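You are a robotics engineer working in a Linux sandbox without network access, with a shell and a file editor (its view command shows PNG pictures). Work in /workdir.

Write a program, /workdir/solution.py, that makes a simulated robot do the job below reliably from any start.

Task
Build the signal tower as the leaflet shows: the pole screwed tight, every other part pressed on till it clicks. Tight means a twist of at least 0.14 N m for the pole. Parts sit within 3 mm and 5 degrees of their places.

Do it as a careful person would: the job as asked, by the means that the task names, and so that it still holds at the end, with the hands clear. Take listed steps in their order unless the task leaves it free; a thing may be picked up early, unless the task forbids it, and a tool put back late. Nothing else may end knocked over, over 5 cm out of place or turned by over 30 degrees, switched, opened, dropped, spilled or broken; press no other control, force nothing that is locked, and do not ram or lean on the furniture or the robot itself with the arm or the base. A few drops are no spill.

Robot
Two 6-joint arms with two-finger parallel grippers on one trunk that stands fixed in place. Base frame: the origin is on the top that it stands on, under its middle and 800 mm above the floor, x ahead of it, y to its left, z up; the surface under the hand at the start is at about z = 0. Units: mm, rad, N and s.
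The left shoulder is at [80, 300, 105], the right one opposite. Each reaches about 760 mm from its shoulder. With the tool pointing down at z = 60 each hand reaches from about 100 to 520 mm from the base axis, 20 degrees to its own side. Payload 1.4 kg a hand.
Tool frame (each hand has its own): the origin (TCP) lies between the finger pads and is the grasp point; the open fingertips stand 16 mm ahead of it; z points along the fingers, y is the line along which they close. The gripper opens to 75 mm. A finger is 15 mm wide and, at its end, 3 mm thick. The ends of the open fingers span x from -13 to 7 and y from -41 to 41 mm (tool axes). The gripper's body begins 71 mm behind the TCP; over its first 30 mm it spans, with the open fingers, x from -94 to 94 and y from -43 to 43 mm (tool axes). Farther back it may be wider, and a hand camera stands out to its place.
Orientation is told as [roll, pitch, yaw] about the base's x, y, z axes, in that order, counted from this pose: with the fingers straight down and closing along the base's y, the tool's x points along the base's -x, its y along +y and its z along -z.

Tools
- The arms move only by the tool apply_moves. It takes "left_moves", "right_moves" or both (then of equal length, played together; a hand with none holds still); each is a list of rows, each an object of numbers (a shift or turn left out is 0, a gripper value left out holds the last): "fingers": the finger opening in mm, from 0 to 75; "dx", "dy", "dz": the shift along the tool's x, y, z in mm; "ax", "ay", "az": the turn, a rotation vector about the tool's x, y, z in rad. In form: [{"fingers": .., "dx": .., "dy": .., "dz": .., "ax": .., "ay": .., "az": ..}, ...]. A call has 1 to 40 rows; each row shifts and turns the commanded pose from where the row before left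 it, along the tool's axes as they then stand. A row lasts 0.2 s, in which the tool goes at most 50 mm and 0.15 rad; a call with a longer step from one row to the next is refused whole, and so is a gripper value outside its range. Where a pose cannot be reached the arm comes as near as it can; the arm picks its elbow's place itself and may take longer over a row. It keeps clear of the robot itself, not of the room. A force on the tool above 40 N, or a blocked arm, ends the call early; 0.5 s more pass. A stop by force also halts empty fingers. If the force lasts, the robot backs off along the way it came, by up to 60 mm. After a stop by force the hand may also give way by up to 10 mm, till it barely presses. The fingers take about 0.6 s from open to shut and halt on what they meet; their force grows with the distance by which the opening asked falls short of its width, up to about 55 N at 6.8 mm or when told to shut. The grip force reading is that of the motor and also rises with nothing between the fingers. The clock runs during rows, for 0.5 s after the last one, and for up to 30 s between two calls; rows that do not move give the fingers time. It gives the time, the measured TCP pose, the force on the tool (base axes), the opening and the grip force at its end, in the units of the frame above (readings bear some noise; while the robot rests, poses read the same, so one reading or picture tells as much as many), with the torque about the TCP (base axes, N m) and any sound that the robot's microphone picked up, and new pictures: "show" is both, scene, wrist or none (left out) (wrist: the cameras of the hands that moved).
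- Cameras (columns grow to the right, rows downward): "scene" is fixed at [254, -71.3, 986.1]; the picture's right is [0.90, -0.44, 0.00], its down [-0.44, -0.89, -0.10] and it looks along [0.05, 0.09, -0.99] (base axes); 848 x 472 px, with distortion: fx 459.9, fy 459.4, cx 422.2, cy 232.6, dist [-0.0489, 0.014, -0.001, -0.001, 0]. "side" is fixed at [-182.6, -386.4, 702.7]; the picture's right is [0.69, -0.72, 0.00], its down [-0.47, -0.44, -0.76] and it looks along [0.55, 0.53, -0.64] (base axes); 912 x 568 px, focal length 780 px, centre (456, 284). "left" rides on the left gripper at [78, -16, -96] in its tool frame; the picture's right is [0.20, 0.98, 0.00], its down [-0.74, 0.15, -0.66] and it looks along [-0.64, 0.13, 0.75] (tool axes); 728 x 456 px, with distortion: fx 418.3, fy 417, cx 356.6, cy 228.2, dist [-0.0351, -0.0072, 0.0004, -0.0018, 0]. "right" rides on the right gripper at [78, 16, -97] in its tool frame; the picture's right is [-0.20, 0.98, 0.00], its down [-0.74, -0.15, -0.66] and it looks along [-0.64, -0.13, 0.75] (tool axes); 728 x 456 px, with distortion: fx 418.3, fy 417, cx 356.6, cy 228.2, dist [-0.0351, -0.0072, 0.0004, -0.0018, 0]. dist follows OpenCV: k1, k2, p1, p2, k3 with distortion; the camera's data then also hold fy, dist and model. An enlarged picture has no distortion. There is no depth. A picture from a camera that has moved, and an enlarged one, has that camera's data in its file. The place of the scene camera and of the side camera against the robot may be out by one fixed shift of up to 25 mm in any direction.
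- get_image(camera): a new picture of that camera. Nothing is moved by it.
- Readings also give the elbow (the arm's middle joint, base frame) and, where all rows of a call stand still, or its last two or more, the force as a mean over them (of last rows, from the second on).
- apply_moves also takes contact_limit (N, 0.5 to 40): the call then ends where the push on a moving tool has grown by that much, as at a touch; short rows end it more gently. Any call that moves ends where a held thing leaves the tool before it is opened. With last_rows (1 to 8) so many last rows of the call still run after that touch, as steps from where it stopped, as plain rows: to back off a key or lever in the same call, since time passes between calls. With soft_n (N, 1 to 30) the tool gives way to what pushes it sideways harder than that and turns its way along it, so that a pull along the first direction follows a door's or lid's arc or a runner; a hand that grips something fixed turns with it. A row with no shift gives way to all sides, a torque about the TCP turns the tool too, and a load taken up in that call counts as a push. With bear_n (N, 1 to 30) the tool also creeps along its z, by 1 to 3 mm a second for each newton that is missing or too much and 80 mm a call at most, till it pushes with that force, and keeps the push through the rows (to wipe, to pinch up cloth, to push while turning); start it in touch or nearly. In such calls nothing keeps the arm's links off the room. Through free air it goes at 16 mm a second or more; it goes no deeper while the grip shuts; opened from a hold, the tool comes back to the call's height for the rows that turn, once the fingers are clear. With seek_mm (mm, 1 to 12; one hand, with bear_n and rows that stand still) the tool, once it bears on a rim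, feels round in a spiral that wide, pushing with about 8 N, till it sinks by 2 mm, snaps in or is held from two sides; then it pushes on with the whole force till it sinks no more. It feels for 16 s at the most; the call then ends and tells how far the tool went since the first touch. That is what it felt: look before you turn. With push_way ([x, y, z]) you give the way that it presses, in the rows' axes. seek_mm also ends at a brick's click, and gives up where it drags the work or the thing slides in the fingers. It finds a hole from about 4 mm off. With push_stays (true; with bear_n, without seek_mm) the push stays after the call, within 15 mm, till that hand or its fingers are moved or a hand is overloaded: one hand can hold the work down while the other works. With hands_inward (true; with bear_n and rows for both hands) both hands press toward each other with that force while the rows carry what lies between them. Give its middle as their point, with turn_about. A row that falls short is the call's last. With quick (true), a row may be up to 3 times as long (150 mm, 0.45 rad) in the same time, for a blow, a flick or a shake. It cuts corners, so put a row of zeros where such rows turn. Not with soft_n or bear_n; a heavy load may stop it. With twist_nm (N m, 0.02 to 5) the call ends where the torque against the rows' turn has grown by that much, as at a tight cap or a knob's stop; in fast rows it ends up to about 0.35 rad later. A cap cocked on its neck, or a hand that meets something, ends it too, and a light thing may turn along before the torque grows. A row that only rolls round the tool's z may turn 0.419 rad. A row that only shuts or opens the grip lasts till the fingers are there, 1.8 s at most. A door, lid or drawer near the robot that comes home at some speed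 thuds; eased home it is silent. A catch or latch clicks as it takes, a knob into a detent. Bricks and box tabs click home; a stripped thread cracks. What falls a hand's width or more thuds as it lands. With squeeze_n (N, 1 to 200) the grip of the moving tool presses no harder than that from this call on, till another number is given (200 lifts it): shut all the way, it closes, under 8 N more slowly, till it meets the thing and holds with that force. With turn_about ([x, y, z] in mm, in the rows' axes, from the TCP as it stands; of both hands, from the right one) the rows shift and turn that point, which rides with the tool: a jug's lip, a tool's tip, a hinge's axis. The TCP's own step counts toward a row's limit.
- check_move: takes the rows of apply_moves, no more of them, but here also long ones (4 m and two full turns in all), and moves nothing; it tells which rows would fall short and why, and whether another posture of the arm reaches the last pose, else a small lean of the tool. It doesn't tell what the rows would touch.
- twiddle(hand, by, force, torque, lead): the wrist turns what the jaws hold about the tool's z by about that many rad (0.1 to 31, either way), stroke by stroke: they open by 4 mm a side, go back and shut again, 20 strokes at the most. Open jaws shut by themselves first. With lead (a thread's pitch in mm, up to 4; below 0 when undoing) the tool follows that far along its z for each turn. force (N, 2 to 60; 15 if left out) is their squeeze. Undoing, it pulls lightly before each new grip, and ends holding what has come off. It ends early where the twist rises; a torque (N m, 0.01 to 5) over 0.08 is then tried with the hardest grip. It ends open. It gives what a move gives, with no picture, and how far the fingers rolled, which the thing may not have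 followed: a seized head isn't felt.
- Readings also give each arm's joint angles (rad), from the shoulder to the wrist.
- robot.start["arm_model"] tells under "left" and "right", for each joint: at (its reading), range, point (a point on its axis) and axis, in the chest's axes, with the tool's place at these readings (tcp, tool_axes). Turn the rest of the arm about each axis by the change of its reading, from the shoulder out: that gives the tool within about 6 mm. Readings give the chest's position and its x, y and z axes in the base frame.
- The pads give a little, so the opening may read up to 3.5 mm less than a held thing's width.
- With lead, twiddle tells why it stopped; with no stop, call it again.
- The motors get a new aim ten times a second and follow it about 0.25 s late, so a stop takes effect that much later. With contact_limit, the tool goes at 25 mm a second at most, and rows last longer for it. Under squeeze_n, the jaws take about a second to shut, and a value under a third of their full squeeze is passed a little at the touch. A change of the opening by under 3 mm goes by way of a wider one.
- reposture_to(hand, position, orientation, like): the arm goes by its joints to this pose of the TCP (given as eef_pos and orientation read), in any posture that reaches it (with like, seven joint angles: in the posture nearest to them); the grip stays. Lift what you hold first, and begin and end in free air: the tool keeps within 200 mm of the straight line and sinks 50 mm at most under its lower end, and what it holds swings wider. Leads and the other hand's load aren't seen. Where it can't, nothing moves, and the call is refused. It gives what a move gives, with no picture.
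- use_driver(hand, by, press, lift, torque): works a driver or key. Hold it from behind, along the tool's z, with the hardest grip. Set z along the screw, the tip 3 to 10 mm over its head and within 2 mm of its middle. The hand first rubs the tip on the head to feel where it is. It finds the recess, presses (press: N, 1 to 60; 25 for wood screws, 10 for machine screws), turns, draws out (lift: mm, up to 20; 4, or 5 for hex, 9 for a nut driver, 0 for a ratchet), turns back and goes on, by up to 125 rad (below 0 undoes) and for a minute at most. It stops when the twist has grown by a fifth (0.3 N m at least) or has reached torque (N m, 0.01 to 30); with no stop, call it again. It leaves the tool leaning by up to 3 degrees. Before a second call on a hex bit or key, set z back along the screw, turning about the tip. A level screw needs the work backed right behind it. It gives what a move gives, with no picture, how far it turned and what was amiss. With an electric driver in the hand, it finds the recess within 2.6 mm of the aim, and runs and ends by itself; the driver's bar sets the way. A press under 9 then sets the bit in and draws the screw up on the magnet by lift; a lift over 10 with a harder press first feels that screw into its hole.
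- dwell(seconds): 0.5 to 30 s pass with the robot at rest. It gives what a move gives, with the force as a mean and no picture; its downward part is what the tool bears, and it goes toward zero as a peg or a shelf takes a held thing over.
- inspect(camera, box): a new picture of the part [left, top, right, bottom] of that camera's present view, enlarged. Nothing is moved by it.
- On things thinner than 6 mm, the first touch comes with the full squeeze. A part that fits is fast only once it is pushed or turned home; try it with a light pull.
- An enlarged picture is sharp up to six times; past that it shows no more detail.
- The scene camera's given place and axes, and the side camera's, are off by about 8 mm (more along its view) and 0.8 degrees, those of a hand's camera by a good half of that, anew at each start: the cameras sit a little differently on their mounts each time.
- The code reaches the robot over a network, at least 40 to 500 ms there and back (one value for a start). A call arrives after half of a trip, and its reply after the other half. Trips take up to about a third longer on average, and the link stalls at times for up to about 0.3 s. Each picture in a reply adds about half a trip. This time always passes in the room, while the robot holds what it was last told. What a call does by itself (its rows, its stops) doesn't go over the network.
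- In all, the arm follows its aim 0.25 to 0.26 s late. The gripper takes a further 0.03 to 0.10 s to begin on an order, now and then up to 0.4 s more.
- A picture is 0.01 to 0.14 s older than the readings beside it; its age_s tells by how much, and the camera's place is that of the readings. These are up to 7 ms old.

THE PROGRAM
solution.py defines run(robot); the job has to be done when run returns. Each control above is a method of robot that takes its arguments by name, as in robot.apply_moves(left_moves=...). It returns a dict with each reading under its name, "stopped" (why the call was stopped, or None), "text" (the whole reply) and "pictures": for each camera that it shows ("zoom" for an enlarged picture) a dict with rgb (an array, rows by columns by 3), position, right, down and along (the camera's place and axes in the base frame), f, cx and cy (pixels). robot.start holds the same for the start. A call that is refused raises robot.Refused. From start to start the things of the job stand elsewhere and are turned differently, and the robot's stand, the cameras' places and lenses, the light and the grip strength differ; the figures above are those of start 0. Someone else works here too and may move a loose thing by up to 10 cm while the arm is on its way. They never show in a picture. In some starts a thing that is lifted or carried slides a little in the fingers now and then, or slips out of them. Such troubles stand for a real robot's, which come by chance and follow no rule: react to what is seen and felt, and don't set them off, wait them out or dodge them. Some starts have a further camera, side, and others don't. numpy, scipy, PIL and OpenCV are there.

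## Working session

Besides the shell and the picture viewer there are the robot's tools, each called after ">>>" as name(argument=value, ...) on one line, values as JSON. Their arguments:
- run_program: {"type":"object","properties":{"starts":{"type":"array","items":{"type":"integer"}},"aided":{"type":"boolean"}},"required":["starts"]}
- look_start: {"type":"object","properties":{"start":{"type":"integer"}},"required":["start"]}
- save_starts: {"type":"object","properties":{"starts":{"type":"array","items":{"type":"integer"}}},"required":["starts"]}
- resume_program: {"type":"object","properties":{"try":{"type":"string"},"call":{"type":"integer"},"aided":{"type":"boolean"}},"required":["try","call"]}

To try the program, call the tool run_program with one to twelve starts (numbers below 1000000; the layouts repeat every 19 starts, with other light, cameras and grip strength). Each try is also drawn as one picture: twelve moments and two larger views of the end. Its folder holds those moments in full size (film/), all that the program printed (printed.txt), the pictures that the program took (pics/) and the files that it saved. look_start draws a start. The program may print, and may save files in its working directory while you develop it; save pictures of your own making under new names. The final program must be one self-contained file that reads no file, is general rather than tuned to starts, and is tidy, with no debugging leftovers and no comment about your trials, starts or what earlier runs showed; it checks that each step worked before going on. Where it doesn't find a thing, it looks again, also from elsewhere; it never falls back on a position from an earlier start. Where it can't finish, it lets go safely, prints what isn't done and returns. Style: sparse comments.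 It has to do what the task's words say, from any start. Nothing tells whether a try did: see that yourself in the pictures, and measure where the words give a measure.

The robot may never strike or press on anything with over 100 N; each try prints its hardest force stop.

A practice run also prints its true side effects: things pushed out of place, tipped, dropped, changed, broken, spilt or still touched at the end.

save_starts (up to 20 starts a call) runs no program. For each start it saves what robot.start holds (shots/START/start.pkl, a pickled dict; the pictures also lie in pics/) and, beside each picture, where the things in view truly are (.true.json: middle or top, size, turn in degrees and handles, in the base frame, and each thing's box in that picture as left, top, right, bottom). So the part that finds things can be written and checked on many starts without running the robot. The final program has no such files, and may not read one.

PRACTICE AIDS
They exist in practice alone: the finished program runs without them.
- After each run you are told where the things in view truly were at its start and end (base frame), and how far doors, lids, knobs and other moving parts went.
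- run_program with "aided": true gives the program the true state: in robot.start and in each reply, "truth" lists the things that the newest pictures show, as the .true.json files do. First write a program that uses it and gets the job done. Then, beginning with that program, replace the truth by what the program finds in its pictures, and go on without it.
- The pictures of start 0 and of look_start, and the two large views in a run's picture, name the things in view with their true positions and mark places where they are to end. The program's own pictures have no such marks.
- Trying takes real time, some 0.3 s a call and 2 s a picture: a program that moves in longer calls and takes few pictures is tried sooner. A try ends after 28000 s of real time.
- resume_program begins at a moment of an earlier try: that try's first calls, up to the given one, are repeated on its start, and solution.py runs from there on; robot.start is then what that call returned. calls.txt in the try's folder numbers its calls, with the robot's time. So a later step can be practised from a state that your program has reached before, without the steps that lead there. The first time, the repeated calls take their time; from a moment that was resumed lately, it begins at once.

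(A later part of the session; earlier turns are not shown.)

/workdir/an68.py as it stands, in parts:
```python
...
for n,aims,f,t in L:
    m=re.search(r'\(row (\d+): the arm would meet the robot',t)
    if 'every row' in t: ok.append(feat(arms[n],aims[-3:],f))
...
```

>>> run_program(starts=[11,12,13,15,16,17,18,9,10], aided=true)

```text
start 11: the program ran to its end; ended at 1020 s after 538 calls; force stops 0; side effects: none; picture: runs/025_start11/film.png
truly, at the start (base frame, mm): tower foot middle [319.0, 33.0, 17.0], turned 96.0 degrees; pole middle [222.0, 282.0, 43.0], turned -176.0 degrees; terminal unit middle [303.0, 292.0, 31.0], turned -167.0 degrees; green plug-in lamp middle [366.0, 302.0, 28.0], turned 1.0 degrees; green lens middle [410.0, -88.0, 36.0], turned -26.0 degrees; yellow plug-in lamp middle [478.0, 237.0, 20.0], turned 93.0 degrees; yellow lens middle [440.0, 79.0, 24.0], turned -80.0 degrees; red plug-in lamp middle [486.0, 204.0, 28.0], turned -133.0 degrees; red lens middle [244.0, -109.0, 36.0], turned -48.0 degrees; top cover middle [333.0, 182.0, 21.0], turned 172.0 degrees; clear spacer middle [390.0, -295.0, 16.0], turned -90.0 degrees; clear spacer middle [390.0, -295.0, 9.0], turned -90.0 degrees; white diode module middle [390.0, -351.0, 25.0], turned -90.0 degrees; resistor module middle [363.0, -323.0, 10.0], turned 0.0 degrees; power lead middle [355.0, -250.0, 10.0]; two-stud link middle [465.0, -290.0, 8.0], turned -34.0 degrees
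truly, at the end (base frame, mm): tower foot middle [319.0, 33.0, 17.0], turned 96.0 degrees; pole middle [319.0, 33.0, 54.0], turned 109.0 degrees; terminal unit middle [319.0, 33.0, 92.0], turned 112.0 degrees; green plug-in lamp middle [319.0, 33.0, 118.0], turned -43.0 degrees; green lens middle [319.0, 33.0, 130.0], turned -48.0 degrees; yellow plug-in lamp middle [319.0, 33.0, 160.0], turned 56.0 degrees; yellow lens middle [319.0, 33.0, 172.0], turned -97.0 degrees; red plug-in lamp middle [319.0, 33.0, 203.0], turned -172.0 degrees; red lens middle [319.0, 33.0, 214.0], turned -23.0 degrees; top cover middle [319.0, 33.0, 241.0], turned -166.0 degrees; fan switch module middle [251.0, 590.0, 16.0], turned -90.0 degrees; speed knob middle [251.0, 534.0, 25.0], turned to -0.0 degrees (shut 0.0, open 180.0); speed control module middle [251.0, 534.0, 10.0], turned -90.0 degrees; battery block middle [279.0, 632.0, 16.0], turned -90.0 degrees; three-stud link middle [279.0, 506.0, 16.0], turned 0.0 degrees; three-stud link middle [307.0, 590.0, 16.0], turned -90.0 degrees
truly, parts that move: speed knob turns from 0 (shut) to 180 (open) degrees: -0 at the start, -0 to -0 on the way, -0 at the end; fan switch slides from 0 (shut) to 6 (open) mm: 0 at the start, 0 to 0 on the way, 0 at the end; fan turns from 0 (shut) to 360 (open) degrees: -0 at the start, -0 to -0 on the way, -0 at the end; slide switch slides from 0 (shut) to 6 (open) mm: 0 at the start, 0 to 0 on the way, 0 at the end
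putting on the terminal unit: it is not in sight
The tower is built.

start 12: the program ran to its end; ended at 1486 s after 710 calls; force stops 0; side effects: none; picture: runs/025_start12/film.png
truly, at the start (base frame, mm): tower foot middle [387.0, 138.0, 17.0], turned 97.0 degrees; pole middle [398.0, 370.0, 43.0], turned -14.0 degrees; terminal unit middle [334.0, 276.0, 31.0], turned -132.0 degrees; green plug-in lamp middle [347.0, 398.0, 13.0], turned -76.0 degrees; green lens middle [446.0, 5.0, 24.0], turned -23.0 degrees; yellow plug-in lamp middle [290.0, 343.0, 28.0], turned 7.0 degrees; yellow lens middle [318.0, -75.0, 36.0], turned 16.0 degrees; red plug-in lamp middle [207.0, 283.0, 16.0], turned -109.0 degrees; red lens middle [333.0, 6.0, 24.0], turned -28.0 degrees; top cover middle [231.0, 384.0, 17.0], turned -48.0 degrees; white diode module middle [390.0, -301.0, 25.0], turned -90.0 degrees; two-stud link middle [390.0, -343.0, 16.0], turned -90.0 degrees; clear spacer middle [390.0, -245.0, 16.0], turned -90.0 degrees; resistor module middle [363.0, -273.0, 10.0], turned 0.0 degrees; lamp board middle [360.0, 316.0, 12.0], turned -90.0 degrees; clear spacer middle [390.0, -245.0, 9.0], turned -90.0 degrees
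truly, at the end (base frame, mm): tower foot middle [386.0, 139.0, 17.0], turned 97.0 degrees; pole middle [386.0, 139.0, 54.0], turned -45.0 degrees; terminal unit middle [386.0, 139.0, 92.0], turned -153.0 degrees; green plug-in lamp middle [386.0, 139.0, 118.0], turned -13.0 degrees; green lens middle [386.0, 139.0, 130.0], turned -3.0 degrees; yellow plug-in lamp middle [386.0, 139.0, 160.0], turned 7.0 degrees; yellow lens middle [386.0, 139.0, 172.0], turned -9.0 degrees; red plug-in lamp middle [386.0, 139.0, 203.0], turned -176.0 degrees; red lens middle [386.0, 139.0, 214.0], turned 0.0 degrees; top cover middle [386.0, 139.0, 241.0], turned -161.0 degrees; speed knob middle [251.0, 584.0, 25.0], turned to -0.0 degrees (shut 0.0, open 180.0); fan switch module middle [251.0, 640.0, 16.0], turned -90.0 degrees; speed control module middle [251.0, 584.0, 10.0], turned -90.0 degrees; three-stud link middle [279.0, 556.0, 16.0], turned 0.0 degrees; battery block middle [279.0, 682.0, 16.0], turned -90.0 degrees; reed switch module middle [251.0, 472.0, 16.0], turned -90.0 degrees
truly, parts that move: speed knob turns from 0 (shut) to 180 (open) degrees: -0 at the start, -0 to -0 on the way, -0 at the end; fan switch slides from 0 (shut) to 6 (open) mm: 0 at the start, 0 to 0 on the way, 0 at the end; fan turns from 0 (shut) to 360 (open) degrees: -0 at the start, -0 to -0 on the way, -0 at the end; slide switch slides from 0 (shut) to 6 (open) mm: 0 at the start, 0 to 0 on the way, 0 at the end
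putting on the pole: it doesn't go in
putting on the pole: it doesn't go in
putting on the pole: it sits badly in the fingers
putting on the yellow lamp: a pose is out of reach
The tower is built.

start 13: the program ran to its end; ended at 1028 s after 539 calls; force stops 0; side effects: none; picture: runs/025_start13/film.png
truly, at the start (base frame, mm): tower foot middle [307.0, 42.0, 17.0], turned 178.0 degrees; pole middle [273.0, 250.0, 43.0], turned -96.0 degrees; terminal unit middle [384.0, 213.0, 31.0], turned 123.0 degrees; green plug-in lamp middle [238.0, 289.0, 28.0], turned 137.0 degrees; green lens middle [474.0, -14.0, 24.0], turned -101.0 degrees; yellow plug-in lamp middle [288.0, 184.0, 16.0], turned -88.0 degrees; yellow lens middle [203.0, -135.0, 31.0], turned -84.0 degrees; red plug-in lamp middle [404.0, 314.0, 28.0], turned 127.0 degrees; red lens middle [328.0, -200.0, 36.0], turned -123.0 degrees; top cover middle [233.0, 193.0, 17.0], turned 108.0 degrees; clear spacer middle [390.0, -295.0, 16.0], turned -90.0 degrees; clear spacer middle [390.0, -295.0, 9.0], turned -90.0 degrees; white diode module middle [390.0, -351.0, 25.0], turned -90.0 degrees; resistor module middle [363.0, -323.0, 10.0], turned 0.0 degrees; lamp board middle [360.0, 266.0, 12.0], turned -90.0 degrees; power lead middle [355.0, -250.0, 10.0]
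truly, at the end (base frame, mm): tower foot middle [308.0, 42.0, 17.0], turned 178.0 degrees; pole middle [308.0, 42.0, 54.0], turned -133.0 degrees; terminal unit middle [308.0, 42.0, 92.0], turned 90.0 degrees; green plug-in lamp middle [308.0, 42.0, 118.0], turned 70.0 degrees; green lens middle [308.0, 42.0, 130.0], turned -98.0 degrees; yellow plug-in lamp middle [308.0, 42.0, 160.0], turned -107.0 degrees; yellow lens middle [308.0, 42.0, 172.0], turned -23.0 degrees; red plug-in lamp middle [308.0, 42.0, 203.0], turned 55.0 degrees; red lens middle [308.0, 42.0, 214.0], turned -101.0 degrees; top cover middle [308.0, 42.0, 241.0], turned 139.0 degrees; fan switch module middle [251.0, 590.0, 16.0], turned -90.0 degrees; speed knob middle [251.0, 534.0, 25.0], turned to -0.0 degrees (shut 0.0, open 180.0); speed control module middle [251.0, 534.0, 10.0], turned -90.0 degrees; battery block middle [279.0, 632.0, 16.0], turned -90.0 degrees; three-stud link middle [307.0, 590.0, 16.0], turned -90.0 degrees; three-stud link middle [279.0, 506.0, 16.0], turned 0.0 degrees
truly, parts that move: speed knob turns from 0 (shut) to 180 (open) degrees: -0 at the start, -0 to -0 on the way, -0 at the end; fan switch slides from 0 (shut) to 6 (open) mm: 0 at the start, 0 to 0 on the way, 0 at the end; fan turns from 0 (shut) to 360 (open) degrees: -0 at the start, -0 to -0 on the way, -0 at the end; slide switch slides from 0 (shut) to 6 (open) mm: 0 at the start, 0 to 0 on the way, 0 at the end
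putting on the red lamp: it is not in sight
The tower is built.

start 15: the program ran to its end; ended at 1229 s after 557 calls; force stops 0; side effects: none; picture: runs/025_start15/film.png
truly, at the start (base frame, mm): tower foot middle [383.0, 10.0, 17.0], turned -79.0 degrees; pole middle [303.0, 303.0, 13.0], turned -178.0 degrees; terminal unit middle [353.0, 148.0, 31.0], turned 16.0 degrees; green plug-in lamp middle [402.0, 216.0, 28.0], turned 146.0 degrees; green lens middle [361.0, -222.0, 36.0], turned 43.0 degrees; yellow plug-in lamp middle [497.0, 142.0, 28.0], turned -101.0 degrees; yellow lens middle [375.0, -128.0, 36.0], turned 8.0 degrees; red plug-in lamp middle [220.0, 239.0, 28.0], turned -27.0 degrees; red lens middle [229.0, 48.0, 24.0], turned -95.0 degrees; top cover middle [243.0, 157.0, 21.0], turned -16.0 degrees; clear spacer middle [390.0, -345.0, 16.0], turned -90.0 degrees; power lead middle [355.0, -300.0, 10.0]; clear spacer middle [390.0, -345.0, 9.0], turned -90.0 degrees; two-stud link middle [465.0, -340.0, 8.0], turned -34.0 degrees; resistor module middle [363.0, -373.0, 10.0], turned 0.0 degrees; white diode module middle [390.0, -401.0, 25.0], turned -90.0 degrees
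truly, at the end (base frame, mm): tower foot middle [383.0, 10.0, 17.0], turned -79.0 degrees; pole middle [383.0, 10.0, 54.0], turned -175.0 degrees; terminal unit middle [383.0, 10.0, 92.0], turned 6.0 degrees; green plug-in lamp middle [383.0, 10.0, 118.0], turned 120.0 degrees; green lens middle [383.0, 10.0, 130.0], turned 51.0 degrees; yellow plug-in lamp middle [383.0, 10.0, 160.0], turned -124.0 degrees; yellow lens middle [383.0, 10.0, 172.0], turned 31.0 degrees; red plug-in lamp middle [383.0, 10.0, 203.0], turned -53.0 degrees; red lens middle [383.0, 10.0, 214.0], turned -115.0 degrees; top cover middle [383.0, 10.0, 241.0], turned -39.0 degrees; fan switch module middle [251.0, 540.0, 16.0], turned -90.0 degrees; fuse module middle [222.0, -429.0, 9.0], turned -90.0 degrees; battery block middle [279.0, 582.0, 16.0], turned -90.0 degrees; speed knob middle [251.0, 484.0, 25.0], turned to 0.0 degrees (shut 0.0, open 180.0); buzzer module middle [278.0, -457.0, 9.0], turned -180.0 degrees; speed control module middle [251.0, 484.0, 10.0], turned -90.0 degrees
truly, parts that move: speed knob turns from 0 (shut) to 180 (open) degrees: -0 at the start, -0 to -0 on the way, 0 at the end; fan switch slides from 0 (shut) to 6 (open) mm: 0 at the start, 0 to 0 on the way, 0 at the end; fan turns from 0 (shut) to 360 (open) degrees: -0 at the start, -0 to -0 on the way, -0 at the end
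putting on the pole: it is not in sight
putting on the yellow lamp: it is no longer there
The tower is built.

start 16: the program ran to its end; ended at 1609 s after 755 calls; force stops 0; side effects: none; picture: runs/025_start16/film.png
truly, at the start (base frame, mm): tower foot middle [227.0, 39.0, 17.0], turned -151.0 degrees; pole middle [139.0, 283.0, 12.0], turned -91.0 degrees; terminal unit middle [274.0, 297.0, 31.0], turned 160.0 degrees; green plug-in lamp middle [391.0, 351.0, 16.0], turned -99.0 degrees; green lens middle [307.0, -93.0, 36.0], turned 101.0 degrees; yellow plug-in lamp middle [423.0, 291.0, 28.0], turned 36.0 degrees; yellow lens middle [146.0, -220.0, 25.0], turned 126.0 degrees; red plug-in lamp middle [353.0, 225.0, 28.0], turned 175.0 degrees; red lens middle [451.0, -24.0, 25.0], turned -176.0 degrees; top cover middle [210.0, 224.0, 21.0], turned -89.0 degrees; two-stud link middle [415.0, -290.0, 8.0], turned -34.0 degrees; clear spacer middle [340.0, -295.0, 16.0], turned -90.0 degrees; two-stud link middle [442.0, -271.0, 7.0], turned 10.0 degrees; two-stud link middle [433.0, -335.0, 8.0], turned 178.0 degrees; clear spacer middle [340.0, -295.0, 9.0], turned -90.0 degrees; white diode module middle [340.0, -351.0, 25.0], turned -90.0 degrees
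truly, at the end (base frame, mm): tower foot middle [227.0, 39.0, 17.0], turned -151.0 degrees; pole middle [227.0, 39.0, 54.0], turned 12.0 degrees; terminal unit middle [227.0, 39.0, 92.0], turned 108.0 degrees; green plug-in lamp middle [227.0, 39.0, 118.0], turned -167.0 degrees; green lens middle [227.0, 39.0, 130.0], turned 118.0 degrees; yellow plug-in lamp middle [227.0, 39.0, 160.0], turned -23.0 degrees; yellow lens middle [227.0, 39.0, 172.0], turned 94.0 degrees; red plug-in lamp middle [227.0, 39.0, 203.0], turned 141.0 degrees; red lens middle [83.0, -486.0, 25.0], turned 129.0 degrees; top cover middle [210.0, 224.0, 21.0], turned -89.0 degrees; fan switch module middle [201.0, 590.0, 16.0], turned -90.0 degrees; speed knob middle [201.0, 534.0, 25.0], turned to -0.0 degrees (shut 0.0, open 180.0); battery block middle [229.0, 632.0, 16.0], turned -90.0 degrees; speed control module middle [201.0, 534.0, 10.0], turned -90.0 degrees; three-stud link middle [257.0, 590.0, 16.0], turned -90.0 degrees; three-stud link middle [229.0, 506.0, 16.0], turned 0.0 degrees
truly, parts that move: speed knob turns from 0 (shut) to 180 (open) degrees: -0 at the start, -0 to -0 on the way, -0 at the end; fan switch slides from 0 (shut) to 6 (open) mm: 0 at the start, 0 to 0 on the way, 0 at the end; fan turns from 0 (shut) to 360 (open) degrees: -0 at the start, -0 to -0 on the way, -0 at the end; slide switch slides from 0 (shut) to 6 (open) mm: 0 at the start, 0 to 0 on the way, 0 at the end
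putting on the yellow lens: the fingers met something
putting on the yellow lens: a pose is out of reach
putting on the yellow lens: a pose is out of reach
putting on the yellow lens: a pose is out of reach
putting on the yellow lens: a pose is out of reach
putting on the yellow lens: a pose is out of reach
putting on the yellow lens: a pose is out of reach
putting on the yellow lens: a pose is out of reach
putting on the yellow lens: a pose is out of reach
putting on the red lens: the tower is not where it was
putting on the red lens: the tower is not where it was
putting on the red lens: the tower is not where it was
putting on the red lens: stopped in row 28 (right hand): the held thing left the tool; the commanded pose is now the measured one
putting on the red lens: it is not in sight
putting on the red lens: it is not in sight
putting on the red lens: it is not in sight
putting on the red lens: it is not in sight
putting on the red lens: it is not in sight
putting on the red lens: it is not in sight
Not done: putting on the red lens, putting on the top cover

start 17: the program ran to its end; ended at 1051 s after 529 calls; force stops 0; side effects: none; picture: runs/025_start17/film.png
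truly, at the start (base frame, mm): tower foot middle [290.0, 28.0, 17.0], turned 14.0 degrees; pole middle [320.0, 262.0, 43.0], turned -66.0 degrees; terminal unit middle [238.0, 286.0, 28.0], turned -67.0 degrees; green plug-in lamp middle [186.0, 168.0, 28.0], turned -144.0 degrees; green lens middle [335.0, -124.0, 36.0], turned -43.0 degrees; yellow plug-in lamp middle [402.0, 222.0, 28.0], turned -87.0 degrees; yellow lens middle [163.0, -36.0, 24.0], turned 151.0 degrees; red plug-in lamp middle [468.0, 170.0, 8.0], turned 93.0 degrees; red lens middle [418.0, -84.0, 24.0], turned -157.0 degrees; top cover middle [307.0, 197.0, 21.0], turned -171.0 degrees; two-stud link middle [415.0, -340.0, 8.0], turned -34.0 degrees; two-stud link middle [442.0, -321.0, 7.0], turned 10.0 degrees; clear spacer middle [340.0, -345.0, 16.0], turned -90.0 degrees; clear spacer middle [340.0, -345.0, 9.0], turned -90.0 degrees; power lead middle [305.0, -300.0, 10.0]; two-stud link middle [433.0, -385.0, 8.0], turned 178.0 degrees
truly, at the end (base frame, mm): tower foot middle [290.0, 28.0, 17.0], turned 14.0 degrees; pole middle [290.0, 28.0, 54.0], turned -112.0 degrees; terminal unit middle [290.0, 28.0, 92.0], turned 149.0 degrees; green plug-in lamp middle [290.0, 28.0, 118.0], turned -169.0 degrees; green lens middle [290.0, 28.0, 130.0], turned -38.0 degrees; yellow plug-in lamp middle [290.0, 28.0, 160.0], turned -120.0 degrees; yellow lens middle [290.0, 28.0, 172.0], turned 172.0 degrees; red plug-in lamp middle [290.0, 28.0, 203.0], turned 64.0 degrees; red lens middle [290.0, 28.0, 214.0], turned -134.0 degrees; top cover middle [290.0, 28.0, 241.0], turned 176.0 degrees; fan switch middle [201.0, 543.0, 24.0], slid to 0.0 (shut 0.0, open 6.0); fan switch module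 middle [201.0, 540.0, 16.0], turned -90.0 degrees; battery block middle [229.0, 582.0, 16.0], turned -90.0 degrees; speed knob middle [201.0, 484.0, 25.0], turned to -0.0 degrees (shut 0.0, open 180.0); speed control module middle [201.0, 484.0, 10.0], turned -90.0 degrees; three-stud link middle [257.0, 540.0, 16.0], turned -90.0 degrees
truly, parts that move: speed knob turns from 0 (shut) to 180 (open) degrees: -0 at the start, -0 to -0 on the way, -0 at the end; fan turns from 0 (shut) to 360 (open) degrees: -0 at the start, -0 to -0 on the way, -0 at the end; fan switch slides from 0 (shut) to 6 (open) mm: 0 at the start, 0 to 0 on the way, 0 at the end; slide switch slides from 0 (shut) to 6 (open) mm: 0 at the start, 0 to 0 on the way, 0 at the end
The tower is built.

start 18: the program ran to its end; ended at 1301 s after 643 calls; force stops 0; side effects: none; picture: runs/025_start18/film.png
truly, at the start (base frame, mm): tower foot middle [254.0, 109.0, 17.0], turned -100.0 degrees; pole middle [398.0, 388.0, 31.0], turned -104.0 degrees; terminal unit middle [380.0, 252.0, 31.0], turned 43.0 degrees; green plug-in lamp middle [142.0, 218.0, 9.0], turned 153.0 degrees; green lens middle [212.0, -16.0, 30.0], turned -53.0 degrees; yellow plug-in lamp middle [392.0, 344.0, 28.0], turned 130.0 degrees; yellow lens middle [356.0, -149.0, 36.0], turned -130.0 degrees; red plug-in lamp middle [500.0, 328.0, 16.0], turned 109.0 degrees; red lens middle [447.0, -35.0, 36.0], turned -36.0 degrees; top cover middle [275.0, 335.0, 22.0], turned 77.0 degrees; white diode module middle [390.0, -301.0, 25.0], turned -90.0 degrees; two-stud link middle [390.0, -343.0, 16.0], turned -90.0 degrees; clear spacer middle [390.0, -245.0, 16.0], turned -90.0 degrees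; clear spacer middle [390.0, -329.0, 9.0], turned -90.0 degrees; resistor module middle [363.0, -273.0, 10.0], turned 0.0 degrees; lamp board middle [347.0, 307.0, 12.0], turned -94.0 degrees
truly, at the end (base frame, mm): tower foot middle [254.0, 109.0, 17.0], turned -100.0 degrees; pole middle [254.0, 109.0, 54.0], turned 132.0 degrees; terminal unit middle [254.0, 109.0, 92.0], turned 13.0 degrees; green plug-in lamp middle [254.0, 109.0, 118.0], turned 79.0 degrees; green lens middle [254.0, 109.0, 130.0], turned -27.0 degrees; yellow plug-in lamp middle [254.0, 109.0, 160.0], turned 84.0 degrees; yellow lens middle [254.0, 109.0, 172.0], turned -122.0 degrees; red plug-in lamp middle [254.0, 109.0, 203.0], turned 52.0 degrees; red lens middle [254.0, 109.0, 214.0], turned -40.0 degrees; top cover middle [254.0, 109.0, 241.0], turned -20.0 degrees; speed knob middle [251.0, 584.0, 25.0], turned to -0.0 degrees (shut 0.0, open 180.0); fan switch module middle [251.0, 640.0, 16.0], turned -90.0 degrees; speed control module middle [251.0, 584.0, 10.0], turned -90.0 degrees; three-stud link middle [279.0, 556.0, 16.0], turned 0.0 degrees; battery block middle [279.0, 682.0, 16.0], turned -90.0 degrees; reed switch module middle [251.0, 472.0, 16.0], turned -90.0 degrees
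truly, parts that move: speed knob turns from 0 (shut) to 180 (open) degrees: -0 at the start, -0 to -0 on the way, -0 at the end; fan turns from 0 (shut) to 360 (open) degrees: -0 at the start, -0 to -0 on the way, -0 at the end; slide switch slides from 0 (shut) to 6 (open) mm: 0 at the start, 0 to 0 on the way, 0 at the end
putting on the green lamp: a pose is out of reach
putting on the green lamp: a pose is out of reach
putting on the green lamp: a pose is out of reach
putting on the green lamp: a pose is out of reach
The tower is built.

start 9: the program ran to its end; ended at 835 s after 249 calls; force stops 0; side effects: none; picture: runs/025_start9/film.png
truly, at the start (base frame, mm): tower foot middle [273.0, 16.0, 17.0], turned -138.0 degrees; pole middle [171.0, 171.0, 13.0], turned -94.0 degrees; terminal unit middle [373.0, 166.0, 31.0], turned 57.0 degrees; green plug-in lamp middle [545.0, 256.0, 8.0], turned 70.0 degrees; green lens middle [477.0, -229.0, 36.0], turned -17.0 degrees; yellow plug-in lamp middle [453.0, 318.0, 9.0], turned -171.0 degrees; yellow lens middle [186.0, -122.0, 25.0], turned -124.0 degrees; red plug-in lamp middle [276.0, 135.0, 16.0], turned -113.0 degrees; red lens middle [456.0, -89.0, 30.0], turned -153.0 degrees; top cover middle [267.0, 253.0, 22.0], turned -80.0 degrees; clear spacer middle [390.0, -345.0, 16.0], turned -90.0 degrees; power lead middle [355.0, -300.0, 10.0]; clear spacer middle [390.0, -345.0, 9.0], turned -90.0 degrees; two-stud link middle [465.0, -340.0, 8.0], turned -34.0 degrees; resistor module middle [363.0, -373.0, 10.0], turned 0.0 degrees; lamp board middle [365.0, 212.0, 12.0], turned -94.0 degrees
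truly, at the end (base frame, mm): tower foot middle [273.0, 16.0, 17.0], turned -138.0 degrees; pole middle [171.0, 171.0, 13.0], turned -94.0 degrees; terminal unit middle [373.0, 166.0, 31.0], turned 57.0 degrees; green plug-in lamp middle [545.0, 256.0, 8.0], turned 70.0 degrees; green lens middle [477.0, -229.0, 36.0], turned -17.0 degrees; yellow plug-in lamp middle [453.0, 318.0, 9.0], turned -171.0 degrees; yellow lens middle [186.0, -122.0, 25.0], turned -124.0 degrees; red plug-in lamp middle [276.0, 135.0, 16.0], turned -113.0 degrees; red lens middle [456.0, -89.0, 30.0], turned -153.0 degrees; top cover middle [267.0, 253.0, 22.0], turned -80.0 degrees; fan switch middle [251.0, 543.0, 24.0], slid to 0.0 (shut 0.0, open 6.0); fan switch module middle [251.0, 540.0, 16.0], turned -90.0 degrees; battery block middle [279.0, 582.0, 16.0], turned -90.0 degrees; speed knob middle [251.0, 484.0, 25.0], turned to -0.0 degrees (shut 0.0, open 180.0); fuse module middle [222.0, -429.0, 9.0], turned -90.0 degrees; speed control module middle [251.0, 484.0, 10.0], turned -90.0 degrees
truly, parts that move: speed knob turns from 0 (shut) to 180 (open) degrees: -0 at the start, -0 to -0 on the way, -0 at the end; fan switch slides from 0 (shut) to 6 (open) mm: 0 at the start, 0 to 0 on the way, 0 at the end
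putting on the pole: a pose is out of reach
putting on the pole: a pose is out of reach
putting on the pole: a pose is out of reach
putting on the pole: a pose is out of reach
putting on the pole: a pose is out of reach
putting on the pole: a pose is out of reach
putting on the pole: a pose is out of reach
putting on the pole: a pose is out of reach
putting on the pole: a pose is out of reach
putting on the pole: a pose is out of reach
Not done: putting on the pole, screwing the pole tight, putting on the terminal unit, putting on the green lamp, putting on the green lens, putting on the yellow lamp, putting on the yellow lens, putting on the red lamp, putting on the red lens, putting on the top cover

start 10: the program ran to its end; ended at 663 s after 249 calls; force stops 0; side effects: none; picture: runs/025_start10/film.png
truly, at the start (base frame, mm): tower foot middle [385.0, 24.0, 17.0], turned 87.0 degrees; pole middle [176.0, 204.0, 12.0], turned 99.0 degrees; terminal unit middle [372.0, 246.0, 31.0], turned 152.0 degrees; green plug-in lamp middle [470.0, 362.0, 8.0], turned 39.0 degrees; green lens middle [483.0, -182.0, 36.0], turned 64.0 degrees; yellow plug-in lamp middle [467.0, 279.0, 28.0], turned -10.0 degrees; yellow lens middle [222.0, -60.0, 30.0], turned 58.0 degrees; red plug-in lamp middle [475.0, 201.0, 28.0], turned -67.0 degrees; red lens middle [320.0, -189.0, 36.0], turned 40.0 degrees; top cover middle [296.0, 324.0, 21.0], turned -130.0 degrees; clear spacer middle [390.0, -295.0, 16.0], turned -90.0 degrees; clear spacer middle [390.0, -295.0, 9.0], turned -90.0 degrees; white diode module middle [390.0, -351.0, 25.0], turned -90.0 degrees; resistor module middle [363.0, -323.0, 10.0], turned 0.0 degrees; power lead middle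 [355.0, -250.0, 10.0]; lamp board middle [349.0, 258.0, 12.0], turned -87.0 degrees
truly, at the end (base frame, mm): tower foot middle [385.0, 24.0, 17.0], turned 87.0 degrees; pole middle [176.0, 204.0, 12.0], turned 99.0 degrees; terminal unit middle [372.0, 246.0, 31.0], turned 152.0 degrees; green plug-in lamp middle [470.0, 362.0, 8.0], turned 39.0 degrees; green lens middle [483.0, -182.0, 36.0], turned 64.0 degrees; yellow plug-in lamp middle [467.0, 279.0, 28.0], turned -10.0 degrees; yellow lens middle [222.0, -60.0, 30.0], turned 58.0 degrees; red plug-in lamp middle [475.0, 201.0, 28.0], turned -67.0 degrees; red lens middle [320.0, -189.0, 36.0], turned 40.0 degrees; top cover middle [296.0, 324.0, 21.0], turned -130.0 degrees; fan switch module middle [251.0, 590.0, 16.0], turned -90.0 degrees; speed knob middle [251.0, 534.0, 25.0], turned to -0.0 degrees (shut 0.0, open 180.0); speed control module middle [251.0, 534.0, 10.0], turned -90.0 degrees; battery block middle [279.0, 632.0, 16.0], turned -90.0 degrees; three-stud link middle [279.0, 506.0, 16.0], turned 0.0 degrees; three-stud link middle [307.0, 590.0, 16.0], turned -90.0 degrees
truly, parts that move: speed knob turns from 0 (shut) to 180 (open) degrees: -0 at the start, -0 to -0 on the way, -0 at the end; fan switch slides from 0 (shut) to 6 (open) mm: 0 at the start, 0 to 0 on the way, 0 at the end; fan turns from 0 (shut) to 360 (open) degrees: -0 at the start, -0 to -0 on the way, -0 at the end
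putting on the pole: a pose is out of reach
putting on the pole: a pose is out of reach
putting on the pole: a pose is out of reach
putting on the pole: a pose is out of reach
putting on the pole: a pose is out of reach
putting on the pole: a pose is out of reach
putting on the pole: a pose is out of reach
putting on the pole: a pose is out of reach
putting on the pole: a pose is out of reach
putting on the pole: a pose is out of reach
Not done: putting on the pole, screwing the pole tight, putting on the terminal unit, putting on the green lamp, putting on the green lens, putting on the yellow lamp, putting on the yellow lens, putting on the red lamp, putting on the red lens, putting on the top cover
```

```bash
cd /workdir; for s in 9 10 16 18 12; do echo "== $s"; grep -E "out of reach,|plan |^!!!!" runs/025_start$s/trace.txt | grep -B1 -A0 -E "out of reach," | grep -v '^--' | sed -E 's/ +/ /g; s/\[ /[/g; s/ \]/]/g; s/lag .*approached as far as the arm can//; s/the arm would//' | cut -c1-200 | head -12; done
```

```text
== 9
 plan pole 1.4s left slant -60.0 [22.2 0. 25.5] q [-87. -14. 152. 53. 31. -98.] pick [0.5] mount [1.5] None
 #86 186s l approach<fetch [148.3 163.7 77.7] : row 35 (row 35:  meet the robot's body; short by 3.0 mm and 0.052 rad)"]
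 plan pole 1.4s left slant -60.0 [24.2 0. 24.] q [-86. -16. 154. 53. 31. -100.] pick [0.5] mount [1.4] None
 #104 258s l approach<fetch [166.2 170.7 79.1] : row 37 (row 37:  meet the robot's body; short by 9.0 mm and 0.14 rad)"]
 plan pole 1.1s left slant -60.0 [24.2 0. 24.] q [-87. -15. 153. 54. 31. -98.] pick [0.5] mount [1.4] None
 #120 321s l approach<fetch [148.3 162. 81.1] : row 33 (row 33:  meet the robot's body; short by 5.0 mm and 0.14 rad)"]
 plan pole 1.4s left slant -60.0 [32.9 0. 24.] q [-88. -15. 154. 54. 31. -96.] pick [0.8] mount [0.8] None
 #143 431s l approach<fetch [159.2 169.5 77.3] : row 37 (row 37:  meet the robot's body; short by 7.0 mm and 0.122 rad)"]
 plan pole 1.4s left slant -60.0 [24.2 0. 24.] q [-87. -15. 153. 54. 31. -98.] pick [0.5] mount [1.4] None
 #159 497s l approach<fetch [147.5 161.3 82.2] : row 32 (row 32:  meet the robot's body; short by 6.0 mm and 0.14 rad)"]
 plan pole 1.0s left slant -60.0 [32.9 0. 24.] q [-88. -15. 154. 54. 31. -96.] pick [0.8] mount [0.8] None
 #182 604s l approach<fetch [159.2 169. 75.9] : row 37 (row 37:  meet the robot's body; short by 6.0 mm and 0.105 rad)"]
== 10
 plan pole 1.4s left slant -60.0 [24.2 0. 19.] q [-91. -12. 153. 60. 27. -79.] pick [0.8] mount [1.7] None
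 #99 212s l pick<fetch [156.6 189.2 57.2] : row 2 (row 2:  meet the robot's body; short by 9.0 mm and 0.017 rad)"]
 plan pole 1.4s left slant 50.0 [-21.4 0. 28.] q [-69. -40. 156. 54. 38. 74.] pick [0.8] mount [2.9] None
 #113 250s l approach<fetch [138.2 180.5 100.7] : row 29 (row 29:  meet the robot's body; short by 14.0 mm and 0.07 rad)"]
 plan pole 1.1s left slant 50.0 [-21.4 0. 23.] q [-67. -41. 157. 53. 38. 72.] pick [0.9] mount [2.9] None
 #131 311s l approach<fetch [143.7 202.2 69.2] : row 28 (row 28:  meet the robot's body; short by 3.0 mm and 0.017 rad)"]
 plan pole 1.1s left slant 50.0 [-21.4 0. 23.] q [-68. -41. 156. 54. 38. 73.] pick [0.9] mount [2.9] None
 #151 378s l approach<fetch [152.9 197.9 81.8] : row 29 (row 29:  meet the robot's body; short by 7.0 mm and 0.035 rad)"]
 plan pole 1.3s left slant 50.0 [-21.4 0. 28.] q [-68. -41. 156. 53. 37. 72.] pick [0.8] mount [2.9] None
 #166 416s l approach<fetch [136.7 182.4 105.7] : row 26 (row 26:  meet the robot's body; short by 12.0 mm and 0.052 rad)"]
 plan pole 1.4s left slant 50.0 [-21.4 0. 23.] q [-68. -41. 157. 54. 39. 74.] pick [0.9] mount [2.9] None
 #184 478s l approach<fetch [142.7 200.6 67.6] : row 28 (row 28:  meet the robot's body; short by 4.0 mm and 0.017 rad)"]
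== 16
!!!! putting on the yellow lens: the fingers met something
 #435 826s r park<survey [140.4 -216.8 34.1] : row 1 (row 1:  meet the robot's body; short by 34.0 mm and 0.035 rad)"]
!!!! putting on the yellow lens: a pose is out of reach
 #436 827s r park<survey [140.5 -216.8 34.1] : row 1 (row 1:  meet the robot's body; short by 20.0 mm and 0.0 rad)"]
!!!! putting on the yellow lens: a pose is out of reach
 #437 828s r park<survey [140.5 -216.8 34.2] : row 1 (row 1:  meet the robot's body; short by 20.0 mm and 0.0 rad)"]
!!!! putting on the yellow lens: a pose is out of reach
 #438 829s r park<survey [140.5 -216.7 34.2] : row 1 (row 1:  meet the robot's body; short by 19.0 mm and 0.0 rad)"]
!!!! putting on the yellow lens: a pose is out of reach
 #439 830s r park<survey [140.5 -216.7 34.3] : row 1 (row 1:  meet the robot's body; short by 21.0 mm and 0.0 rad)"]
!!!! putting on the yellow lens: a pose is out of reach
 #440 830s r park<survey [140.5 -216.7 34.3] : row 1 (row 1:  meet the robot's body; short by 19.0 mm and 0.0 rad)"]
== 18
 plan green lamp 0.7s left slant -60.0 [20.8 0. 22.] q [17. -13. 151. 63. -20. 42.] pick [0.7] mount [1.1] None
 #294 535s l approach<fetch [173.4 264.9 74.3] : row 18 (row 18:  meet the robot's body; short by 14.0 mm and 0.035 rad)"]
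 plan green lamp 0.5s left slant -60.0 [18.2 0. 20.5] q [17. -12. 152. 62. -21. 42.] pick [2.] mount [1.1] None
 #319 616s l approach<fetch [160.8 245. 86.3] : row 14 (row 14:  meet the robot's body; short by 6.0 mm and 0.105 rad)"]
 plan green lamp 0.5s left slant -60.0 [20.8 0. 17.] q [15. -14. 152. 62. -20. 44.] pick [1.6] mount [1.1] None
 #342 681s l approach<fetch [167.3 249.3 82.] : row 13 (row 13:  meet the robot's body; short by 5.0 mm and 0.07 rad)"]
 plan green lamp 0.5s left slant -60.0 [20.8 0. 22.] q [17. -13. 151. 63. -20. 42.] pick [1.5] mount [1.1] None
 #369 766s l approach<fetch [172.3 266.4 77.2] : row 20 (row 20:  meet the robot's body; short by 15.0 mm and 0.035 rad)"]
== 12
 plan yellow lamp 0.5s left slant -30.0 [10.5 0. 28.2] q [9. -28. 147. 31. 3. 5.] pick [0.] mount [0.1] None
 #532 1079s l pick<fetch [258.2 333.8 89.8] : row 1 (row 1:  meet the robot's body; short by 11.0 mm and 0.017 rad)"]
```

```bash
cd /workdir && grep -h HOME runs/025_*/trace.txt runs/021*/trace.txt | sed -E 's/ +/ /g; s/\[ /[/g; s/ \]/]/g; s/ HOME //; s/latched //' | sort | cut -c1-110
```

```text
green lamp left calls 2 True off [-0.2 -1.3 0.6] slant -72.9 q [-80. -26. 142. 33. 70. 58.]
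green lamp left calls 2 True off [0.3 0.9 0.3] slant -22.8 q [-56. -3. 106. 55. 0. 1.]
green lamp left calls 2 True off [0.4 0.1 0.2] slant -22.1 q [-46. 7. 95. 56. 1. 1.]
green lamp left calls 3 True off [-0.3 0.6 -0.1] slant -21.8 q [-43. 0. 103. 56. -1. -2.]
green lamp left calls 3 True off [-0.9 0.7 -0.7] slant -42.3 q [-27. -10. 119. 29. 1. 1.]
green lamp left calls 3 True off [-1.1 -0.1 -0.6] slant -31.6 q [-41. 19. 83. 46. 0. 0.]
green lamp left calls 3 True off [0.1 1. -0.5] slant -22.3 q [-44. 9. 93. 55. -0. -1.]
green lamp right calls 2 True off [-0.2 1.5 0.8] slant -21.0 q [53. 19. 80. 60. 1. 2.]
green lens left calls 2 True off [-0.8 -0.3 0.2] slant -20.0 q [-50. 9. 92. 60. -0. 0.]
green lens left calls 3 True off [-0.9 0.1 -0.6] slant -19.6 q [-44. 12. 90. 59. -0. -1.]
green lens left calls 3 True off [-1.6 0.8 -0.1] slant -19.9 q [-46. 9. 93. 59. 0. 1.]
green lens left calls 3 True off [-2.2 -0.7 0.5] slant -20.3 q [-43. 2. 99. 59. -1. -2.]
green lens left calls 4 True off [-0.6 -2.5 -0.9] slant -19.6 q [-44. -10. 110. 60. -1. -1.]
green lens left calls 4 True off [-1.3 -2.1 -1.1] slant -20.2 q [-26. 11. 91. 59. 0. 1.]
green lens right calls 2 True off [-1.1 0.5 0.2] slant -29.9 q [43. 18. 83. 48. 1. 2.]
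green lens right calls 3 True off [-1.4 2.1 2.7] slant -20.4 q [65. 14. 86. 60. 0. -0.]
pole left calls 3 False off [-0.4 1.1 0.5] slant -9.9 q [-44. 23. 90. 57. -0. -1.]
pole left calls 3 False off [-1.2 0.2 -0.4] slant -59.0 q [-68. -26. 156. -6. 23. 15.]
pole left calls 3 False off [-1.6 -0.5 0.4] slant -19.8 q [-46. 11. 107. 43. 0. 2.]
pole left calls 3 False off [-1.7 -0.9 0.8] slant -19.2 q [-26. 13. 105. 43. 0. 1.]
pole left calls 3 False off [-1.8 -0.5 0.4] slant -20.8 q [-50. 10. 108. 42. 0. 0.]
pole left calls 3 False off [-1.8 0.7 0.7] slant -18.6 q [-44. -7. 125. 44. -0. -1.]
pole left calls 3 False off [-2. 1.2 0.5] slant -20.2 q [-43. 4. 115. 42. -1. -2.]
pole left calls 3 False off [1.2 -1.9 1.] slant 60.0 q [-64. 39. 93. 47. 59. -93.]
pole left calls 54 False off [-0.8 0.2 14.8] slant -19.7 q [-27. 11. 104. 44. 1. 2.]
pole left calls 54 False off [-1. 0.7 15.1] slant -19.7 q [-27. 11. 104. 44. 0. 2.]
red lamp left calls 2 True off [-0.5 -0.4 0.8] slant -31.5 q [-27. 2. 84. 63. 1. 1.]
red lamp left calls 2 True off [-0.6 0.1 1.5] slant -31.3 q [-43. -6. 92. 63. -1. -2.]
red lamp left calls 2 True off [0.1 0.6 1.1] slant -32.3 q [-44. 3. 83. 62. -0. -1.]
red lamp left calls 3 True off [-0.1 0.1 0.3] slant -31.6 q [-56. -9. 94. 64. 1. 1.]
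red lamp left calls 3 True off [-0.4 -1.3 -0.9] slant -80.0 q [-63. -30. 142. -9. 37. 8.]
red lamp left calls 3 True off [-2.2 -0.5 0.1] slant -43.2 q [-43. -29. 112. 54. -2. -2.]
red lamp right calls 3 True off [0.1 0.2 -0.9] slant -50.1 q [43. 3. 93. 34. 2. 2.]
red lamp right calls 3 True off [0.1 0.8 -0.1] slant -70.2 q [52. -19. 127. 3. 3. 1.]
red lens left calls 3 True off [-0.6 -0. -0.1] slant -40.3 q [-43. -25. 108. 58. -1. -2.]
red lens left calls 3 True off [-0.8 -1.3 -0.4] slant -39.9 q [-46. -7. 95. 52. 0. 1.]
red lens left calls 3 True off [-1.2 -2.5 -0.6] slant -40.4 q [-44. -5. 94. 51. -1. -1.]
red lens left calls 3 True off [-2.3 -0.3 -0.4] slant -40.7 q [-26. -6. 96. 50. 1. 1.]
red lens right calls 3 True off [-0.7 -0.4 -0.8] slant -41.2 q [52. 2. 88. 49. 2. 2.]
red lens right calls 3 True off [-0.8 0.6 -1.4] slant -42.2 q [43. 10. 80. 49. 2. 2.]
red lens right calls 3 True off [-0.9 1.9 -0.5] slant -41.6 q [58. 9. 81. 49. 2. 2.]
terminal unit left calls 11 True off [-1.8 2. 1.6] slant -19.7 q [-43. 4. 106. 51. -1. -2.]
terminal unit left calls 2 True off [-0.8 -0.6 2.] slant -10.0 q [-46. 18. 88. 63. 0. 1.]
terminal unit left calls 2 True off [-1.7 -0. 1.8] slant -10.0 q [-57. 9. 99. 62. 0. 1.]
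terminal unit left calls 2 True off [-3.2 0.3 2.7] slant -21.5 q [-40. 30. 73. 56. 0. 0.]
terminal unit left calls 3 True off [-0.5 0.8 1.3] slant -9.8 q [-26. 21. 86. 64. 0. 1.]
terminal unit left calls 4 True off [-0.8 1.1 1.2] slant -9.8 q [-45. 22. 84. 65. 0. -1.]
terminal unit left calls 8 True off [-3.4 -1.3 2.3] slant -10.0 q [-44. -1. 110. 60. -0. -1.]
terminal unit left calls 9 True off [-3. 0.8 1.3] slant -10.1 q [-50. 18. 89. 63. 0. 0.]
top cover left calls 3 True off [0.2 0. -1.1] slant -40.5 q [-40. 17. 62. 61. 0. 0.]
top cover left calls 5 True off [-0.6 0.3 -4.1] slant -38.4 q [-27. -1. 82. 62. 1. 1.]
top cover left calls 5 True off [-1.4 -2.6 -4.5] slant -40.1 q [-50. -5. 86. 60. 0. 0.]
top cover left calls 6 True off [-1.4 -0.6 -6.1] slant -39.7 q [-46. -5. 86. 60. 1. 1.]
top cover left calls 7 True off [-2. -1.5 -10.3] slant -40.8 q [-43. -23. 99. 65. -2. -2.]
top cover right calls 3 True off [0.3 -0.4 -1.6] slant -40.2 q [58. 15. 63. 62. 2. 2.]
top cover right calls 3 True off [1.1 -0. -2.1] slant -40.1 q [51. 10. 69. 60. -1. -1.]
yellow lamp left calls 2 True off [-0.2 0.4 1.3] slant -31.9 q [-57. -12. 106. 54. 1. 1.]
yellow lamp left calls 2 True off [-0.5 1.3 0.8] slant -32.5 q [-46. -2. 97. 53. 1. 1.]
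yellow lamp left calls 2 True off [0.1 0. 1.1] slant -31.5 q [-43. -9. 104. 53. -1. -2.]
yellow lamp left calls 3 True off [-0.2 0. 0.1] slant -31.4 q [-44. -21. 112. 57. -1. -1.]
yellow lamp left calls 3 True off [-0.3 -1.1 -0.4] slant -31.6 q [-50. -2. 97. 53. -0. 0.]
yellow lamp left calls 3 True off [0.2 0.3 1.1] slant -100.2 q [-34. 6. 151. -78. -15. 2.]
yellow lamp left calls 3 True off [0.4 0.1 -0.5] slant -70.9 q [-37. -25. 140. -5. -17. -6.]
yellow lamp left calls 3 True off [0.5 -0.5 -0.2] slant -50.6 q [-27. -16. 120. 25. 1. 1.]
yellow lens left calls 2 True off [-0.7 0.4 0.7] slant -30.2 q [-26. 2. 94. 54. 1. 1.]
yellow lens left calls 3 True off [-0.5 0.8 -1.1] slant -60.7 q [-39. -26. 129. 26. -39. -27.]
yellow lens left calls 3 True off [-0.8 -0.6 -0.1] slant -28.1 q [-43. -16. 108. 60. -1. -2.]
yellow lens left calls 3 True off [-1.2 0.9 0.3] slant -30.5 q [-44. 3. 92. 55. -0. -1.]
yellow lens left calls 3 True off [-1.4 -0.9 -0.6] slant -30.0 q [-50. -0. 95. 55. -0. -0.]
yellow lens left calls 3 True off [-1.7 -1.7 0.5] slant -29.7 q [-43. -6. 100. 56. -1. -2.]
yellow lens left calls 3 True off [-2.2 0. 0.3] slant -29.8 q [-46. 1. 94. 56. 1. 1.]
yellow lens right calls 2 True off [-1.7 -1.7 0.9] slant -30.2 q [43. 20. 72. 58. 1. 2.]
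```

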